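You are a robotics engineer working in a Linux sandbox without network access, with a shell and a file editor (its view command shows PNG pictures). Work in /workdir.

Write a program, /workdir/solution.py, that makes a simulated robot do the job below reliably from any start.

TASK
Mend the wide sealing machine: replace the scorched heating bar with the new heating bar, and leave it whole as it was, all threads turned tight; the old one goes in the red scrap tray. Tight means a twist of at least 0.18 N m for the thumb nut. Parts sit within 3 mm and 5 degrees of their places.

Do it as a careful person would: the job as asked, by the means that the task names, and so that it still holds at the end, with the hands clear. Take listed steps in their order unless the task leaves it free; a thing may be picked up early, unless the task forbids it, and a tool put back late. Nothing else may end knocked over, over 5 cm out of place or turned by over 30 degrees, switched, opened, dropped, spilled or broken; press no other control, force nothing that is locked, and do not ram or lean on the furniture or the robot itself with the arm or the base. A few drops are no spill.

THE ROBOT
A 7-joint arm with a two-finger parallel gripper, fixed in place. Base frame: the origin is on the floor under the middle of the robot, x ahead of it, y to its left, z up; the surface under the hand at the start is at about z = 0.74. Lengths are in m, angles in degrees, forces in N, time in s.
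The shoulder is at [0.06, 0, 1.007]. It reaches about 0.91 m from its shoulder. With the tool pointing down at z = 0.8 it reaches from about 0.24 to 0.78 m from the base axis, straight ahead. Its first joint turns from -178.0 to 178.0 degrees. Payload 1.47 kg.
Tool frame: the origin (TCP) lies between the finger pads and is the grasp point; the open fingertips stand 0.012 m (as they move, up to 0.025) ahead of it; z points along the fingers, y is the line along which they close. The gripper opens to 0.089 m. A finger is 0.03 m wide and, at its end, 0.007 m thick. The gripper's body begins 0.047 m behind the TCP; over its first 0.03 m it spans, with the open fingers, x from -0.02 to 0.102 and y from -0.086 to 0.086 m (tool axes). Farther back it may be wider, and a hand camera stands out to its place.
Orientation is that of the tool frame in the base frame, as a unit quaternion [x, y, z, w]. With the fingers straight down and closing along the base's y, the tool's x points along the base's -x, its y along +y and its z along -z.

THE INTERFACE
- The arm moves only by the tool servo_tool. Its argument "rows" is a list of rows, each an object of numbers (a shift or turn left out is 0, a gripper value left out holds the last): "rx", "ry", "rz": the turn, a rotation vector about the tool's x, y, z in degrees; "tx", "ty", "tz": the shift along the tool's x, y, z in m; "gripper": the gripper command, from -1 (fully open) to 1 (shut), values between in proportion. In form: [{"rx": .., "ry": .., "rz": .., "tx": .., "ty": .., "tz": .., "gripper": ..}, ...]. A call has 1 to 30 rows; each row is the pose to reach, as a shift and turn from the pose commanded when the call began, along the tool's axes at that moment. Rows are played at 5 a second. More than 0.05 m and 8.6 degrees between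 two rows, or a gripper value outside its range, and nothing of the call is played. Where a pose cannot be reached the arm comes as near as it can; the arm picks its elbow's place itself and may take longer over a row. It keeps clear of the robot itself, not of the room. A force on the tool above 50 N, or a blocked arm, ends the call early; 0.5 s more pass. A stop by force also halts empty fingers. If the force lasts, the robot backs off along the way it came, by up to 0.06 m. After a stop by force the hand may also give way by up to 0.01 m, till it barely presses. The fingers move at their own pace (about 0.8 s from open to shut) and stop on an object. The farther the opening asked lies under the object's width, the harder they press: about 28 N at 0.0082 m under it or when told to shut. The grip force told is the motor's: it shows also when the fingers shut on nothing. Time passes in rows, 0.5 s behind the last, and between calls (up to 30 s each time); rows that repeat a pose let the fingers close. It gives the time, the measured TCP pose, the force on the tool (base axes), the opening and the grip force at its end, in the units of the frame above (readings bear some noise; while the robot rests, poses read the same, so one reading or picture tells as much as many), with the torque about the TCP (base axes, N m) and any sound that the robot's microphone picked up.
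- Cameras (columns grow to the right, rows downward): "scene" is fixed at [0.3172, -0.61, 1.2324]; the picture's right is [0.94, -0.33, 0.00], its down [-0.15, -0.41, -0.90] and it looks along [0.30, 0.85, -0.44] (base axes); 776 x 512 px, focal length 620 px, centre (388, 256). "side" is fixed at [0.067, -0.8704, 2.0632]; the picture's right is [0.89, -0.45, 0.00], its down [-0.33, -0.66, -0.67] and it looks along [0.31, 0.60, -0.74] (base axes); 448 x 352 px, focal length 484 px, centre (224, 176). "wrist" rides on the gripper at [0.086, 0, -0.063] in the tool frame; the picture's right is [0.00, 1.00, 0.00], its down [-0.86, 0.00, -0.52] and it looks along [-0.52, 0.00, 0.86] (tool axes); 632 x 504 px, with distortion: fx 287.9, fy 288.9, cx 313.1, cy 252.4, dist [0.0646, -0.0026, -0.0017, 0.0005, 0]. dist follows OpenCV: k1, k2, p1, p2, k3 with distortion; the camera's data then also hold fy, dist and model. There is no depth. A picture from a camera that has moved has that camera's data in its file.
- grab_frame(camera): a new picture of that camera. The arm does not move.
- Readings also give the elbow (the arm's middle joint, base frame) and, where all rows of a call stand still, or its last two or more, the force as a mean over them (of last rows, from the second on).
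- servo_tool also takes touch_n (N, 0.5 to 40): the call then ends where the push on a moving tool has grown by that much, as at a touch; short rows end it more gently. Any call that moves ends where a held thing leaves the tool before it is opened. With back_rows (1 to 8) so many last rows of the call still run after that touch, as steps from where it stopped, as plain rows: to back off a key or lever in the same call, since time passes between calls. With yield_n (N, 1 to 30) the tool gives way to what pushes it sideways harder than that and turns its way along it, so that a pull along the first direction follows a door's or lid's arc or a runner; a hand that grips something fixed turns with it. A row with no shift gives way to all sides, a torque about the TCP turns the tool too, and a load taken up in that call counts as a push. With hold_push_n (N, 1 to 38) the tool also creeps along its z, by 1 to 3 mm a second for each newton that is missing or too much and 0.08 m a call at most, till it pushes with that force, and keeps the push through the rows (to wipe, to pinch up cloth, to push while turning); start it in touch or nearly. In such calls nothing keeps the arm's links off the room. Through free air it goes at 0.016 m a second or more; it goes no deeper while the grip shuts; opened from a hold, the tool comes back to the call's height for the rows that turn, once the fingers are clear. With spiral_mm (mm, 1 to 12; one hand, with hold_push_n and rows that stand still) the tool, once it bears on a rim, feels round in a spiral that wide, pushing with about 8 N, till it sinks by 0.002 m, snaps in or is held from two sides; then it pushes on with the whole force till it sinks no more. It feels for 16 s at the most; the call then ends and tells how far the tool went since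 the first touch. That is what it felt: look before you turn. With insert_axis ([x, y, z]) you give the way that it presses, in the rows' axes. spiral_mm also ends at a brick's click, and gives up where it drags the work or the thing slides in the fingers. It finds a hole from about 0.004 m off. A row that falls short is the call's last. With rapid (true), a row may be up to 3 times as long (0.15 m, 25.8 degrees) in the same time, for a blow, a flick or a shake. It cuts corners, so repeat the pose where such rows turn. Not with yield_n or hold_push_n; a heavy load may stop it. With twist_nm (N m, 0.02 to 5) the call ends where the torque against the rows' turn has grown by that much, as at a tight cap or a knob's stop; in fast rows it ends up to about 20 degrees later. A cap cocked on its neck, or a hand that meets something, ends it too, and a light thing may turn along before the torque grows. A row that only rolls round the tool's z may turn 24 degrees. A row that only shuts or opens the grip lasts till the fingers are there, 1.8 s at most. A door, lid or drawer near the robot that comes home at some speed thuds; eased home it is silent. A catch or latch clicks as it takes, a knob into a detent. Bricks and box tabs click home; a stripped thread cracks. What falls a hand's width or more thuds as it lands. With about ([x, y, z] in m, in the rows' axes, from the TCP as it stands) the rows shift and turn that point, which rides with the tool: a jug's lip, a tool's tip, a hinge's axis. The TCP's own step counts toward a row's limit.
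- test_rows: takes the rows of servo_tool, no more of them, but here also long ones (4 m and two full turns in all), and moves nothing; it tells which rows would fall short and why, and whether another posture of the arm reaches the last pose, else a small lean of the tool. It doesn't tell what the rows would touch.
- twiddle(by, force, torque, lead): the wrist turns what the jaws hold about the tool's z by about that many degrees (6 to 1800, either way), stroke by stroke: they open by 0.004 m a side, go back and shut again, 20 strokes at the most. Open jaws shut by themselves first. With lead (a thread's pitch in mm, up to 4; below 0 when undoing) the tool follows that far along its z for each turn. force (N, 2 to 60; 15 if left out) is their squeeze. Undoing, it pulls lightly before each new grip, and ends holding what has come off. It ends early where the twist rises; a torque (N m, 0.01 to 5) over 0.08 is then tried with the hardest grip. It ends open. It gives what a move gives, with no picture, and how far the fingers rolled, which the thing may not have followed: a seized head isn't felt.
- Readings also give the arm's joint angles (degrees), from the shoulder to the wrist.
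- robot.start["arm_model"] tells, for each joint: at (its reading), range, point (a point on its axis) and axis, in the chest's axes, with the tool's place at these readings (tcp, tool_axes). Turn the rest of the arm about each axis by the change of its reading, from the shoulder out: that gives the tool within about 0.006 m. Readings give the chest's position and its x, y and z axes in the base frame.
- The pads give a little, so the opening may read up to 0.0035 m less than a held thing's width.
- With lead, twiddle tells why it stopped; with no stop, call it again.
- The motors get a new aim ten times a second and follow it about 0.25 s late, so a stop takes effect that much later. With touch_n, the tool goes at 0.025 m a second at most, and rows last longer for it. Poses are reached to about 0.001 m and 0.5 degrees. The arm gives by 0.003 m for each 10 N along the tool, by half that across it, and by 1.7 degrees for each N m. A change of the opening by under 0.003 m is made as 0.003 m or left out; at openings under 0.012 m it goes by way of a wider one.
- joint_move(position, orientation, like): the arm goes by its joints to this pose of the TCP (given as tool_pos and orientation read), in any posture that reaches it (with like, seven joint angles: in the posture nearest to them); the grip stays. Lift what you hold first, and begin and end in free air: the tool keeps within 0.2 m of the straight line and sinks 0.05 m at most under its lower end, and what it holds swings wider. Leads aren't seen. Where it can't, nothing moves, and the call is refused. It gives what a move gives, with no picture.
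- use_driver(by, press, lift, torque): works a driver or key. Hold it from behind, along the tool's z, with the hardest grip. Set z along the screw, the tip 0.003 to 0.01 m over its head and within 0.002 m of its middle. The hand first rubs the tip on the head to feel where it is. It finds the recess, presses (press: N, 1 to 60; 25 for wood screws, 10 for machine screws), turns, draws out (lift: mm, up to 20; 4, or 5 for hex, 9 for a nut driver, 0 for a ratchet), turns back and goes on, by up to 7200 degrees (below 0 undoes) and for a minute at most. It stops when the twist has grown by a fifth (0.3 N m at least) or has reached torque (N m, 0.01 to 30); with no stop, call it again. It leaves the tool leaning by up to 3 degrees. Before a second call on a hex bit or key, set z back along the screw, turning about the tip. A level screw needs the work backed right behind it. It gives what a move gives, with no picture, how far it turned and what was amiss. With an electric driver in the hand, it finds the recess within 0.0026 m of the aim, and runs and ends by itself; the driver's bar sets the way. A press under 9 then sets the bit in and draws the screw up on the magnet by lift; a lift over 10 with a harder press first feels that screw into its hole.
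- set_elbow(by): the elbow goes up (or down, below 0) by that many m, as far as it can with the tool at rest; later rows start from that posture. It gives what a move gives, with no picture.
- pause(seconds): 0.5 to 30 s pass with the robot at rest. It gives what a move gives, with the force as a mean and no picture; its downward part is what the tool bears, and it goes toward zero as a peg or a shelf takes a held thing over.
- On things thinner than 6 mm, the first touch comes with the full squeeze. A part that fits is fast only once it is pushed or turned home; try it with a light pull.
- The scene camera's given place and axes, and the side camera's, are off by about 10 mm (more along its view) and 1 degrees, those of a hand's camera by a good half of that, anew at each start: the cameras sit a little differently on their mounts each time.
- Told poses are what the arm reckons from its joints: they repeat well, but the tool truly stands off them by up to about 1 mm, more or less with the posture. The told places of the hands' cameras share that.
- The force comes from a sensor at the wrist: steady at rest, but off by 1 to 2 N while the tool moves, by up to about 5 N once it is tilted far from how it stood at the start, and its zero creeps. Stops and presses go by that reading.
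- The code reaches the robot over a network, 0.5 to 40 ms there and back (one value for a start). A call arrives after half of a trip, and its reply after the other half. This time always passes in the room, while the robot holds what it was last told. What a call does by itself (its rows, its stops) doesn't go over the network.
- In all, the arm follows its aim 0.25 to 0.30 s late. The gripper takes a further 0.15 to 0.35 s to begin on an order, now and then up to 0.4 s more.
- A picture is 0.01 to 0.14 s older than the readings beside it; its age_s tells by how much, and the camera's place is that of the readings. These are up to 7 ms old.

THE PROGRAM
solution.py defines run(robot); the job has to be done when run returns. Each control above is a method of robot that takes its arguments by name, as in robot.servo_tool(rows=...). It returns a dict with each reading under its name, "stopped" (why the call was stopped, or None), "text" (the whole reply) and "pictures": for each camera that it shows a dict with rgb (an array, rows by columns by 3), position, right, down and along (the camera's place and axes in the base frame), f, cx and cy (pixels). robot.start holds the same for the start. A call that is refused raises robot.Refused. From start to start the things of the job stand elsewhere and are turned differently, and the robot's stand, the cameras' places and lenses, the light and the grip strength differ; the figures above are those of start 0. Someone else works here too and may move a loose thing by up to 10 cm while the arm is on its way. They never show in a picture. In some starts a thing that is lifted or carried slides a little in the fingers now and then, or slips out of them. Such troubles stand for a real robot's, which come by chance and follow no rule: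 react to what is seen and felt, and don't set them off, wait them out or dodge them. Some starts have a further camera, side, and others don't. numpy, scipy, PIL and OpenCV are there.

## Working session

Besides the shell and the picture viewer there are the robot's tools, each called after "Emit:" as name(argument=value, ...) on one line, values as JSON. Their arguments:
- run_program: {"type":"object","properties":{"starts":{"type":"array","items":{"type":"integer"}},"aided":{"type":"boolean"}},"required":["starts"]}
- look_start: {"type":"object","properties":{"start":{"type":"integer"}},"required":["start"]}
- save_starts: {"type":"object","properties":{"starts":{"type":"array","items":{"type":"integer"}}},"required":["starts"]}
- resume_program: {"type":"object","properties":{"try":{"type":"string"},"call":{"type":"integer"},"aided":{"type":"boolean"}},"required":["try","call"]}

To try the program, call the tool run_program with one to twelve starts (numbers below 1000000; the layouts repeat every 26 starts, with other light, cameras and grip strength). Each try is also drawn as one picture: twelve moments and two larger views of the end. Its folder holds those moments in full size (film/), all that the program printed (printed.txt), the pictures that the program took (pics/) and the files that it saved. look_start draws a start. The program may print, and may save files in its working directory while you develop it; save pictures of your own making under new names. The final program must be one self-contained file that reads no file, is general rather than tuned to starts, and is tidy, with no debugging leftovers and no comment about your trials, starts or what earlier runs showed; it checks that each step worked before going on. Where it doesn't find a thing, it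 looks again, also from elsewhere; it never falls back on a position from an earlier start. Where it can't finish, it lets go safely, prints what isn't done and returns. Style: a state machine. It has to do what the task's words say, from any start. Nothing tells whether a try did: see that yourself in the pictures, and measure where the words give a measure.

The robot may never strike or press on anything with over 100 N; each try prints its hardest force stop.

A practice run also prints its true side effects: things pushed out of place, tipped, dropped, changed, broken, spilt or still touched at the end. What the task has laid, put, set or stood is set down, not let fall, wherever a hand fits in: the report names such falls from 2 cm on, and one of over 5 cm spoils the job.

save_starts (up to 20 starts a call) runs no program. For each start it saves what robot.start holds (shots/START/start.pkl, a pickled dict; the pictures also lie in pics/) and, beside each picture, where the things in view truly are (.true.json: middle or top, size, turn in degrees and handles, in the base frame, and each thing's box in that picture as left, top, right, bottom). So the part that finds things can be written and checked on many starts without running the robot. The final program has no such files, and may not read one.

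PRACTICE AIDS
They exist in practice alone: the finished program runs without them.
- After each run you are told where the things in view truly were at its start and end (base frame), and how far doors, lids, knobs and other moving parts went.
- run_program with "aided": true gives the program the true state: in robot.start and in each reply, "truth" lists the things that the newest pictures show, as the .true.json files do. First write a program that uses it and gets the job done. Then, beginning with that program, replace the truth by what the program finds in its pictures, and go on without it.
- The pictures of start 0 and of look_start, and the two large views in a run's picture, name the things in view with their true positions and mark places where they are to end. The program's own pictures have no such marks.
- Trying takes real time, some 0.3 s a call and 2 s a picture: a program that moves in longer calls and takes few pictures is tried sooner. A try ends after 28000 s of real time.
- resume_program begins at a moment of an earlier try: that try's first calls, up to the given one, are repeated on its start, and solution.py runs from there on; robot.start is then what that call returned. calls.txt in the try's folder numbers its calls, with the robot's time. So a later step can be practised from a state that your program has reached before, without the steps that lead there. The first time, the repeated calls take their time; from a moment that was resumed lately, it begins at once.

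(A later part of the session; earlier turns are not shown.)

```bash
cd /workdir && ls && ls runs && wc -l src/*.py && cat src/a_base.py
```

```text
__pycache__
cal0.py
col.py
d1.py
dump.py
e1.py
e2.py
e3.py
e4.py
e5.py
e6.py
explib.py
lib.py
mk.sh
mont.py
pics
runs
shots
solution.py
src
start0
t1.py
v
vis0.py
003_start0
004_start0
005_start0
006_start0
007_start0
008_start0
009_start0
010_start0
011_start1
011_start10
011_start6
011_start7
  231 src/a_base.py
  332 src/b_vision.py
  509 src/c_job.py
   38 src/z_dev.py
 1110 total
"""Replace the scorched heating bar of the wide sealing machine.

A state machine: find the machine, calibrate the hand camera on its thumb nuts, undo and park the nuts,
lay the old bar in the scrap tray, set the new bar on the studs, run the nuts down tight, inspect.
Lengths are in m, angles in degrees, forces in N, all in the base frame unless said otherwise.
"""
from dataclasses import dataclass, field, replace

import cv2
import numpy as np
from scipy.ndimage import gaussian_filter1d
from scipy.optimize import least_squares
from scipy.spatial.transform import Rotation

UP = np.array([0.0, 0.0, 1.0])
TABLE_GUESS = 0.74

# The parts.
BAR_LENGTH, BAR_WIDTH, BAR_HEIGHT = 0.260, 0.024, 0.012
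HOLE_OFFSET, HOLE_RADIUS, SLEEVE_OFFSET = 0.118, 0.0037, 0.100
NUT_RADIUS, NUT_HEIGHT, BORE_RADIUS = 0.0135, 0.020, 0.0032
PITCH = 0.001
TRAY_LENGTH, TRAY_WIDTH, TRAY_RIM, TRAY_FLOOR = 0.300, 0.100, 0.028, 0.004

# Heights on the machine, over the table.
DECK, SEAT, STUD_TIP, NUT_TOP, PRESS_TOP = 0.050, 0.055, 0.079, 0.087, 0.190

# The robot.
SHOULDER = np.array([0.06, 0.0, 1.007])
FULL_OPENING = 0.089
FINGERTIP = 0.025
WRIST_LIMIT = 172.0

# The way of working.
NUT_GRIP = 0.0095            # TCP over the top of a held nut
BAR_GRIP = 0.0155            # TCP over the top of a held bar
BAR_OFFSET = 0.035           # grip this far from the bar's middle: one hole is then under the camera
NUT_OPENING, BAR_OPENING = 0.037, 0.033
TIGHT = 0.32                 # N m


class Failed(Exception):
    """A step can't be finished."""


class Dropped(Exception):
    """The held thing has left the fingers."""


def unit(vector):
    return vector / np.linalg.norm(vector)


def level(angle):
    """The level unit vector with this heading."""
    return np.array([np.cos(np.radians(angle)), np.sin(np.radians(angle)), 0.0])


def heading(vector):
    return np.degrees(np.arctan2(vector[1], vector[0]))


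def wrap(angle):
    return (angle + 180.0) % 360.0 - 180.0


def gap(a, b):
    """The level distance between two points."""
    return float(np.linalg.norm((np.asarray(a) - b)[:2]))


def turn_matrix(vector):
    return Rotation.from_rotvec(vector, degrees=True).as_matrix()


def turn_vector(matrix):
    return Rotation.from_matrix(matrix).as_rotvec(degrees=True)


def wrist_angle(position, yaw):
    """Roughly the last joint's angle with the fingers down at this place and yaw."""
    return 180.0 + heading(position - SHOULDER) - yaw


def wrist_yaws(position, yaw, margin=0.0):
    """The unwrapped values of a yaw that the last joint allows at this place."""
    return [y for y in yaw % 360.0 + np.array([-360.0, 0.0, 360.0]) if abs(wrist_angle(position, y)) < WRIST_LIMIT - margin]


def within_reach(position):
    """The nearest place at the same height that the arm reaches with the fingers down."""
    reach = 0.076 + np.sqrt(0.638 ** 2 - (position[2] + 0.247 - SHOULDER[2]) ** 2)
    outward = level(heading(position - SHOULDER))
    distance = gap(position, SHOULDER)
    return position + outward * (np.clip(distance, 0.24, reach) - distance)


# ---------------------------------------------------------------------------------------------- the arm

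@dataclass(frozen=True)
class Pose:
    """A tool pose: fingers down, turned by yaw (unwrapped; at 0 the camera is on the robot's side), then leant."""
    position: np.ndarray
    yaw: float
    lean: np.ndarray = field(default_factory=lambda: np.zeros(3))

    @classmethod
    def from_axes(cls, position, axes, near_yaw):
        normal = np.cross(-UP, axes[:, 2])
        sine = np.linalg.norm(normal)
        lean = normal / max(sine, 1e-12) * np.degrees(np.arctan2(sine, -axes[2, 2]))
        yaw = heading(-(turn_matrix(-lean) @ axes)[:, 0])
        return cls(np.array(position, float), near_yaw + wrap(yaw - near_yaw), lean)

    @property
    def axes(self):
        return turn_matrix(self.lean) @ turn_matrix(UP * self.yaw) @ np.diag([-1.0, 1.0, -1.0])

    def shifted(self, shift):
        return replace(self, position=self.position + shift)

    def at_height(self, z):
        return self.shifted(UP * (z - self.position[2]))

    def turned(self, rotation, about):
        """The pose after a turn (rotation vector) about a point."""
        matrix = turn_matrix(rotation)
        return Pose.from_axes(about + matrix @ (self.position - about), matrix @ self.axes, self.yaw + rotation[2])

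    def towards(self, other, share):
        return Pose(self.position + share * (other.position - self.position),
                    self.yaw + share * (other.yaw - self.yaw), self.lean + share * (other.lean - self.lean))


class Arm:
    """Moves in base-frame poses, and keeps track of the pose that the robot was last told."""

    def __init__(self, robot):
        self.robot = robot
        self.reply = robot.start
        self.aim = self.pose
        self.holding = False

    @property
    def pose(self):
        position = np.array(self.reply["tool_pos"], float)
        near_yaw = wrist_angle(position, self.reply["joint angles"][6])
        return Pose.from_axes(position, Rotation.from_quat(self.reply["orientation"]).as_matrix(), near_yaw)

    @property
    def force(self):
        return np.array(self.reply["ft_force"], float)

    @property
    def torque(self):
        return np.array(self.reply["ft_torque"], float)

    @property
    def opening(self):
        return self.reply["grip_width"]

    def play(self, steps, **options):
        """Plays (pose, opening or None) steps as the rows of one call; returns why it stopped, or None."""
        axes = self.aim.axes
        rows = []
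        for pose, opening in steps:
            values = np.r_[axes.T @ (pose.position - self.aim.position), turn_vector(axes.T @ pose.axes)]
            rows.append(dict(zip(("tx", "ty", "tz", "rx", "ry", "rz"), np.round(values, 6).tolist())))
            if opening is not None:
                rows[-1]["gripper"] = float(np.clip(1.0 - 2.0 * opening / FULL_OPENING, -1.0, 1.0))
        self.reply = self.robot.servo_tool(rows=rows, **options)
        stopped = self.reply["stopped"]
        self.aim = steps[-1][0]
        if stopped or "hold_push_n" in options or np.linalg.norm(self.aim.position - self.pose.position) > 0.015:
            self.aim = self.pose
        if self.holding and (self.opening < 0.008 or "left the tool" in (stopped or "")):
            self.holding = False
            raise Dropped()
        return stopped

    def glide(self, goal, step=0.04, opening=None, rest=1, **options):
        """A straight move, in as many calls as it takes; returns why it stopped, or None."""
        start = self.aim
        turn = abs(goal.yaw - start.yaw) + np.linalg.norm(goal.lean - start.lean)
        count = int(max(1, np.ceil(np.linalg.norm(goal.position - start.position) / step), np.ceil(turn / 8.0)))
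        steps = [(start.towards(goal, (i + 1) / count), opening) for i in range(count)] + [(goal, opening)] * rest
        for first in range(0, len(steps), 30):
            stopped = self.play(steps[first:first + 30], **options)
            if stopped:
                return stopped
        return None

    def go(self, goal, step=0.04, opening=None):
        """A move through free air that has to arrive."""
        for _ in range(2):
            stopped = self.glide(goal, step, opening)
            if np.linalg.norm(self.pose.position - goal.position) < 0.004 and abs(self.pose.yaw - goal.yaw) < 3:
                self.aim = self.aim.towards(self.pose, 0.3)
                return
            if stopped and "force" in stopped:
                break
        raise Failed(f"the arm didn't get to {np.round(goal.position, 3)} ({stopped})")

    def travel(self, goal, height, step=0.04, opening=None):
        """Up to a height, across, and down to the goal."""
        height = max(height, goal.position[2])
        if self.aim.position[2] < height - 0.003:
            self.go(replace(self.aim, position=within_reach(self.aim.at_height(height).position)), step)
        self.go(replace(goal, position=within_reach(goal.at_height(height).position)), step, opening)
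        if height > goal.position[2] + 0.001:
            self.go(goal, step)

    def feel_to(self, goal, force, slack=0.0015):
        """A slow move that ends at a touch; tells whether the goal was reached."""
        for _ in range(3):
            before = self.pose.position
            stopped = self.glide(goal, step=0.004, touch_n=force)
            if not stopped or np.linalg.norm(self.pose.position - goal.position) < slack:
                return True
            if np.linalg.norm(self.pose.position - before) < 0.001:
                break
        return False

    def shut(self):
        self.play([(self.aim, 0.0), (self.aim, None)])
        return self.opening

    def release(self, opening):
        self.holding = False
        self.play([(self.aim, opening), (self.aim, None)])
```

```bash
cd /workdir && cat src/b_vision.py
```

```text
# ---------------------------------------------------------------------------------------------- pictures

class View:
    """A picture with its camera; mount is the camera's shift and turn from its told place, in its own axes."""

    def __init__(self, picture, mount, table_colour=None):
        self.rgb = np.asarray(picture["rgb"], np.float32)
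        self.focal = np.array([picture["f"], picture.get("fy", picture["f"])], float)
        self.centre = np.array([picture["cx"], picture["cy"]], float)
        self.distortion = np.array(picture.get("dist", np.zeros(5)), float)
        self.told_position = np.array(picture["position"], float)
        self.told_axes = Rotation.from_matrix(np.c_[picture["right"], picture["down"], picture["along"]]).as_matrix()
        self.table_colour = self.commonest_green() if table_colour is None else table_colour
        self.remount(mount)

    def remount(self, mount):
        self.position = self.told_position + self.told_axes @ mount[:3]
        self.axes = self.told_axes @ turn_matrix(mount[3:])
        return self

    def commonest_green(self):
        pixels = cv2.resize(self.rgb, None, fx=0.125, fy=0.125, interpolation=cv2.INTER_AREA).reshape(-1, 3) + 1.0
        bright = pixels[pixels[:, 1] > 0.65 * np.percentile(pixels[:, 1], 90)]
        greenness = np.log(bright[:, 1] ** 2 / bright[:, 0] / bright[:, 2])
        return np.median(bright[greenness > np.percentile(greenness, 85) - 0.06], axis=0)

    def project(self, points):
        local = (points - self.position) @ self.axes
        x, y = np.moveaxis(local[..., :2] / np.maximum(local[..., 2:], 1e-3), -1, 0)
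        k1, k2, p1, p2, k3 = self.distortion
        r2 = np.minimum(x * x + y * y, 3.0)
        gain = 1 + r2 * (k1 + r2 * (k2 + r2 * k3))
        bent = np.stack([x * gain + 2 * p1 * x * y + p2 * (r2 + 2 * x * x),
                         y * gain + p1 * (r2 + 2 * y * y) + 2 * p2 * x * y], axis=-1)
        return bent * self.focal + self.centre

    def sample(self, points):
        """The colours at a grid of points, and which of them are in the picture."""
        pixels = self.project(points).astype(np.float32)
        inside = ((pixels >= 0) & (pixels <= np.array(self.rgb.shape[1::-1]) - 1)).all(axis=-1)
        return cv2.remap(self.rgb, pixels[..., 0], pixels[..., 1], cv2.INTER_LINEAR), inside


class Patch:
    """A view redrawn to scale on a plane, with its colours told against the table's."""

    def __init__(self, view, centre, half, grain, axes=np.eye(3), blur=0.001):
        columns, rows = (np.arange(-round(h / grain), round(h / grain) + 1) * grain for h in np.broadcast_to(half, 2))
        self.grain = grain
        self.points = centre + columns[None, :, None] * axes[:, 0] + rows[:, None, None] * axes[:, 1]
        self.rgb, self.seen = view.sample(self.points)
        logs = np.log((cv2.GaussianBlur(self.rgb, (0, 0), blur / grain) + 1.0) / view.table_colour)
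        self.light = logs[..., 1]
        self.red = logs[..., 0] - logs[..., 1]
        self.blue = logs[..., 2] - logs[..., 1]

    def shows(self, material):
        light, red, blue = self.light, self.red, self.blue
        tests = {
            "table": lambda: (light > -0.6) & (abs(red) < 0.075) & (abs(blue + 0.02) < 0.08),
            "nut": lambda: (light < -0.42) & (light > -1.7) & (abs(red - 0.08) < 0.1) & (blue > -0.03),
            "gold": lambda: (light > -0.6) & (red > 0.18) & (red < 0.48) & (blue < -0.16),
            "scorched": lambda: (light < -0.45) & (red > 0.15) & (red < 0.6),
            "silver": lambda: (light > -0.5) & (abs(red - 0.12) < 0.07) & (abs(blue - 0.08) < 0.09),
            "cream": lambda: (light > -0.35) & (abs(red - 0.15) < 0.06) & (abs(blue - 0.02) < 0.06),
            "red": lambda: (red > 0.62) & (light > -1.6),
        }
        return (tests[material]() & self.seen).astype(np.float32)

    def ring_mean(self, image, inner, outer):
        """The mean of an image over a ring round each point."""
        span = np.arange(-int(outer / self.grain), int(outer / self.grain) + 1) * self.grain
        radius = np.hypot(*np.meshgrid(span, span))
        kernel = ((radius >= inner) & (radius <= outer)).astype(np.float32)
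        return cv2.filter2D(image.astype(np.float32), -1, kernel / kernel.sum(), borderType=cv2.BORDER_CONSTANT)

    def peaks(self, score, least, apart, most):
        """The points of the highest scores, best first."""
        score, found = score.copy(), []
        while len(found) < most and score.max() > least:
            found.append(self.points[np.unravel_index(score.argmax(), score.shape)])
            score[np.linalg.norm(self.points - found[-1], axis=-1) < apart] = -np.inf
        return found


def hole_shade(rgb):
    """Brightness in which a hole is dark, also where a brass stud shows in it."""
    return np.maximum(rgb[..., 2] - 1.5 * np.maximum(rgb[..., 0] - 1.45 * rgb[..., 2], 0.0), 0.0)


def find_hole(view, near, search, radius, face, axes=np.eye(3)):
    """The middle of a hole in a face of the given material, looked for in the plane through a point."""
    patch = Patch(view, near, search + 3 * radius, 0.0004, axes, blur=0.0006)
    shade = hole_shade(patch.rgb)
    rim = patch.ring_mean(shade, 1.4 * radius, 2.6 * radius)
    depth = 1.0 - patch.ring_mean(shade, 0.0, 0.9 * radius) / (rim + 1.0)
    score = depth * (patch.ring_mean(patch.shows(face), 1.6 * radius, 2.6 * radius) > 0.7)
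    score[(np.linalg.norm(patch.points - near, axis=-1) > search) | (patch.ring_mean(patch.seen, 0, 1.3 * radius) < 0.999)] = 0
    found = patch.peaks(score, 0.25, radius, 1)
    if not found:
        return None
    centre = found[0]
    for _ in range(3):
        patch = Patch(view, centre, 2 * radius, 0.0002, axes)
        shade, distance = hole_shade(patch.rgb), np.linalg.norm(patch.points - centre, axis=-1)
        bright = np.median(shade[patch.seen & (distance > 1.4 * radius) & (distance < 2 * radius)])
        dark = np.percentile(shade[distance < 0.8 * radius], 75)
        weight = np.clip(((bright - shade) / max(bright - dark, 1.0) - 0.3) / 0.4, 0, 1) * (distance < 1.5 * radius) * patch.seen
        if not 0.55 < np.sqrt(weight.sum() / np.pi) * patch.grain / radius < 1.35:
            return None
        centre = np.tensordot(weight, patch.points, 2) / weight.sum()
    return centre


def dark_knobs(view, centre, half):
    """Places in a level plane where something dark of a nut's size stands alone."""
    patch = Patch(view, centre, half, 0.0015, blur=0.0015)
    dark = patch.shows("nut")
    score = patch.ring_mean(dark, 0.0, 0.011) - 1.5 * patch.ring_mean(dark, 0.024, 0.032)
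    return patch.peaks(score, 0.45, 0.025, 12)


@dataclass(frozen=True)
class Machine:
    """The machine, told by the tops of its two nuts; seen from its front, the first is the right one."""
    tops: np.ndarray

    @property
    def table(self):
        return self.tops[:, 2].mean() - NUT_TOP

    @property
    def along(self):
        return level(heading(self.tops[1] - self.tops[0]))

    @property
    def back(self):
        return np.cross(self.along, UP)

    @property
    def yaw(self):
        return heading(self.back)

    def point(self, back, along, height):
        """A point from its distances behind and along the heating bar's middle and over the table."""
        return self.tops.mean(axis=0) + back * self.back + along * self.along + (height - NUT_TOP) * UP

    def local(self, point):
        offset = point - self.point(0, 0, 0)
        return np.array([offset @ self.back, offset @ self.along, offset[2]])

    def stud(self, index, height):
        return np.r_[self.tops[index, :2], self.table + height]


def find_machine(view):
    """Two nuts with the scorched bar between them and the cream deck behind."""
    knobs = dark_knobs(view, np.r_[view.position[:2] + 0.3 * view.axes[:2, 2], TABLE_GUESS + NUT_TOP], 0.42)
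    best, best_score = None, 0.35
    for first in knobs:
        for second in knobs:
            if abs(gap(first, second) - 2 * HOLE_OFFSET) > 0.025:
                continue
            machine = Machine(np.array([first, second]))
            axes = np.c_[machine.along, machine.back, UP]
            bar = Patch(view, machine.point(0, 0, SEAT + BAR_HEIGHT), (0.085, 0.008), 0.002, axes)
            deck = Patch(view, machine.point(0.055, 0, DECK), (0.11, 0.02), 0.002, axes)
            score = bar.shows("scorched").mean() * deck.shows("cream").mean()
            if score > best_score:
                best, best_score = machine, score
    return best


def adjust(sightings, mount, tops):
    """The camera's mount and the nuts' tops that best explain the (view, nut, pixel) sightings."""
    def misfit(values):
        points = values[6:].reshape(2, 3)
        pixels = [view.remount(values[:6]).project(points[nut]) - pixel for view, nut, pixel in sightings]
        span = points[1] - points[0]
        return np.r_[np.concatenate(pixels) / 0.4, values[:3] / 0.006, values[3:6] / 0.7,
                     (np.linalg.norm(span) - 2 * HOLE_OFFSET) / 0.0005, span[2] / 0.0005,
                     (points[:, 2].mean() - TABLE_GUESS - NUT_TOP) / 0.01]

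    fit = least_squares(misfit, np.r_[mount, tops.ravel()], loss="soft_l1", x_scale=[0.001] * 3 + [0.1] * 3 + [0.001] * 6)
    errors = np.linalg.norm(fit.fun[:2 * len(sightings)].reshape(-1, 2), axis=1) * 0.4
    return fit.x[:6], fit.x[6:].reshape(2, 3), errors


@dataclass(frozen=True)
class Bar:
    """A bar, told by the middle of its top face and its axes: along, across, out of that face."""
    centre: np.ndarray
    axes: np.ndarray

    @classmethod
    def lying(cls, centre, direction, normal=UP):
        along = unit(direction)
        across = unit(np.cross(normal, along))
        return cls(centre, np.c_[along, across, np.cross(along, across)])

    def point(self, along, across=0.0, out=0.0):
        return self.centre + self.axes @ np.array([along, across, out])

    def reversed(self):
        return Bar(self.centre, self.axes * [-1.0, -1.0, 1.0])

    def carried(self, before, after):
        """The bar after the tool that holds it has gone from one pose to another."""
        matrix = after.axes @ before.axes.T
        return Bar(after.position + matrix @ (self.centre - before.position), matrix @ self.axes)

    def distance(self, other):
        """How far apart two bars lie, at the worse of their holes."""
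        return max(np.linalg.norm(self.point(s) - other.point(s)) for s in (-HOLE_OFFSET, HOLE_OFFSET))


def find_bars(view, centre, half, sleeve):
    """Bars with a sleeve of the given material near a level plane: those with both holes seen, and mere hints."""
    patch = Patch(view, centre, half, 0.003, blur=0.002)
    band, silver = patch.shows(sleeve), patch.shows("silver")
    x, y = np.meshgrid(*[np.arange(-46, 47) * patch.grain] * 2)
    best, angles = np.zeros_like(band), np.zeros_like(band)

    def mean(image, region):
        return cv2.filter2D(image, -1, region.astype(np.float32) / region.sum(), borderType=cv2.BORDER_CONSTANT)

    for angle in range(0, 180, 3):
        dx, dy, _ = level(angle)
        along, across = abs(x * dx + y * dy), abs(y * dx - x * dy)
        inner = mean(band, (along < 0.097) & (across < 0.009))
        flanks = mean(band, (along < 0.1) & (across > 0.02) & (across < 0.032))
        ends = mean(silver, (along > 0.104) & (along < 0.128) & (across < 0.009))
        score = (inner - flanks) * (0.5 + ends)
        angles[score > best] = angle
        best = np.maximum(best, score)
    bars, hints = [], []
    for middle in patch.peaks(best, 0.4, 0.05, 4):
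        direction = level(angles[(patch.points == middle).all(axis=-1)][0])
        holes = [find_hole(view, middle + s * direction, 0.022, HOLE_RADIUS, "silver") for s in (-HOLE_OFFSET, HOLE_OFFSET)]
        if all(hole is not None for hole in holes) and abs(gap(*holes) / (2 * HOLE_OFFSET) - 1) < 0.08:
            bars.append(Bar.lying((holes[0] + holes[1]) / 2, holes[1] - holes[0]))
        else:
            hints.append(middle)
    return bars, hints


def bar_edges(view, bar, search):
    """Points on the two long edges of a bar's top face, each with its side."""
    patch = Patch(view, bar.centre, (0.1275, BAR_WIDTH / 2 + search + 0.002), 0.00025, bar.axes)
    across = (patch.points[:, 0] - bar.centre) @ bar.axes[:, 1]
    points, sides = [], []
    for first in range(0, patch.rgb.shape[1] - 19, 20):
        strip = slice(first, first + 20)
        if not patch.seen[:, strip].all():
            continue
        middle = patch.points[:, strip].mean(axis=1)
        pixel = ((middle[0] - view.position) @ view.axes[:, 2]) / view.focal[0] / patch.grain
        slope = np.linalg.norm(gaussian_filter1d(patch.rgb[:, strip].mean(axis=1), 0.7 * pixel, axis=0, order=1), axis=1) * pixel
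        for side in (-1, 1):
            window = np.flatnonzero(abs(across - side * BAR_WIDTH / 2) < search)
            k = window[slope[window].argmax()]
            if k in (window[0], window[-1]) or slope[k] < 6:
                continue
            shift = 0.5 * (slope[k - 1] - slope[k + 1]) / min(slope[k - 1] - 2 * slope[k] + slope[k + 1], -1e-6)
            points.append(middle[k] + shift * patch.grain * bar.axes[:, 1])
            sides.append(side)
    return np.array(points).reshape(-1, 3), np.array(sides)


def fit_bar(view, guess, search=0.012):
    """The pose of a bar that the camera sees lengthwise from above, from its holes and long edges; or None."""
    bar = guess
    for reach, band in ((search, 0.005), (0.005, 0.003), (0.003, 0.0015)):
        holes = {s: find_hole(view, bar.point(s), reach, HOLE_RADIUS, "silver", bar.axes) for s in (-HOLE_OFFSET, HOLE_OFFSET)}
        holes = {s: hole for s, hole in holes.items() if hole is not None}
        if not holes:
            return None
        if len(holes) == 2:
            ends = list(holes.values())
            bar = Bar.lying((ends[0] + ends[1]) / 2, ends[1] - ends[0], bar.axes[:, 2])
        else:
            bar = Bar(bar.centre + sum(hole - bar.point(s) for s, hole in holes.items()), bar.axes)
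        points, sides = bar_edges(view, bar, band)
        if len(points) < 24:
            return None
        rays = points - view.position
        rays /= np.linalg.norm(rays, axis=1, keepdims=True)

        def moved(values):
            return Bar(bar.centre + values[:3], bar.axes @ turn_matrix([0.0, values[3], values[4]]))

        def misfit(values):
            trial = moved(values)
            planes = np.array([unit(np.cross(trial.axes[:, 0], trial.point(0, side * BAR_WIDTH / 2) - view.position)) for side in (-1, 1)])
            edges = (rays * planes[(sides > 0).astype(int)]).sum(axis=1) * view.focal[0]
            spots = [2.0 * (view.project(trial.point(s)) - view.project(hole)) for s, hole in holes.items()]
            return np.r_[edges, np.concatenate(spots), values[:3] / 0.1, values[3:] / 30.0]

        scale = [0.001] * 3 + [0.3] * 2
        fit = least_squares(misfit, np.zeros(5), loss="soft_l1", f_scale=0.5, x_scale=scale)
        fit = least_squares(misfit, fit.x, loss="cauchy", f_scale=0.4, x_scale=scale)
        bar = moved(fit.x)
    good = abs(fit.fun[:len(points)]) < 0.6
    return bar if min(good[sides < 0].sum(), good[sides > 0].sum()) >= 14 and good.mean() > 0.55 else None


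def find_tray(view, centre, half):
    """The middle of the red tray's rim and the direction of its length, even if partly hidden; or None."""
    patch = Patch(view, centre, half, 0.003, blur=0.0015)
    red = cv2.morphologyEx(patch.shows("red"), cv2.MORPH_OPEN, np.ones((3, 3), np.uint8))
    table = patch.shows("table")
    x, y = np.meshgrid(*[np.arange(-58, 59) * patch.grain] * 2)

    def total(image, region):
        area = TRAY_LENGTH * TRAY_WIDTH / patch.grain ** 2
        return cv2.filter2D(image, -1, region.astype(np.float32) / area, borderType=cv2.BORDER_CONSTANT)

    def match(angle):
        dx, dy, _ = level(angle)
        beyond = np.maximum(abs(x * dx + y * dy) - TRAY_LENGTH / 2, abs(y * dx - x * dy) - TRAY_WIDTH / 2)
        inside, around = beyond < 0, (beyond > 0) & (beyond < 0.015)
        score = total(red - 2 * table, inside) + total(0.5 * table - red, around)
        place = np.unravel_index(score.argmax(), score.shape)
        return score[place], angle, place, inside, around

    coarse = max((match(angle) for angle in range(0, 180, 6)), key=lambda m: m[0])[1]
    _, angle, place, inside, around = max((match(coarse + d) for d in range(-4, 5)), key=lambda m: m[0])
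    if total(red, inside)[place] < 0.3 or total(table, inside)[place] > 0.06 or total(red, around)[place] > 0.1:
        return None
    return patch.points[place], level(angle)
```

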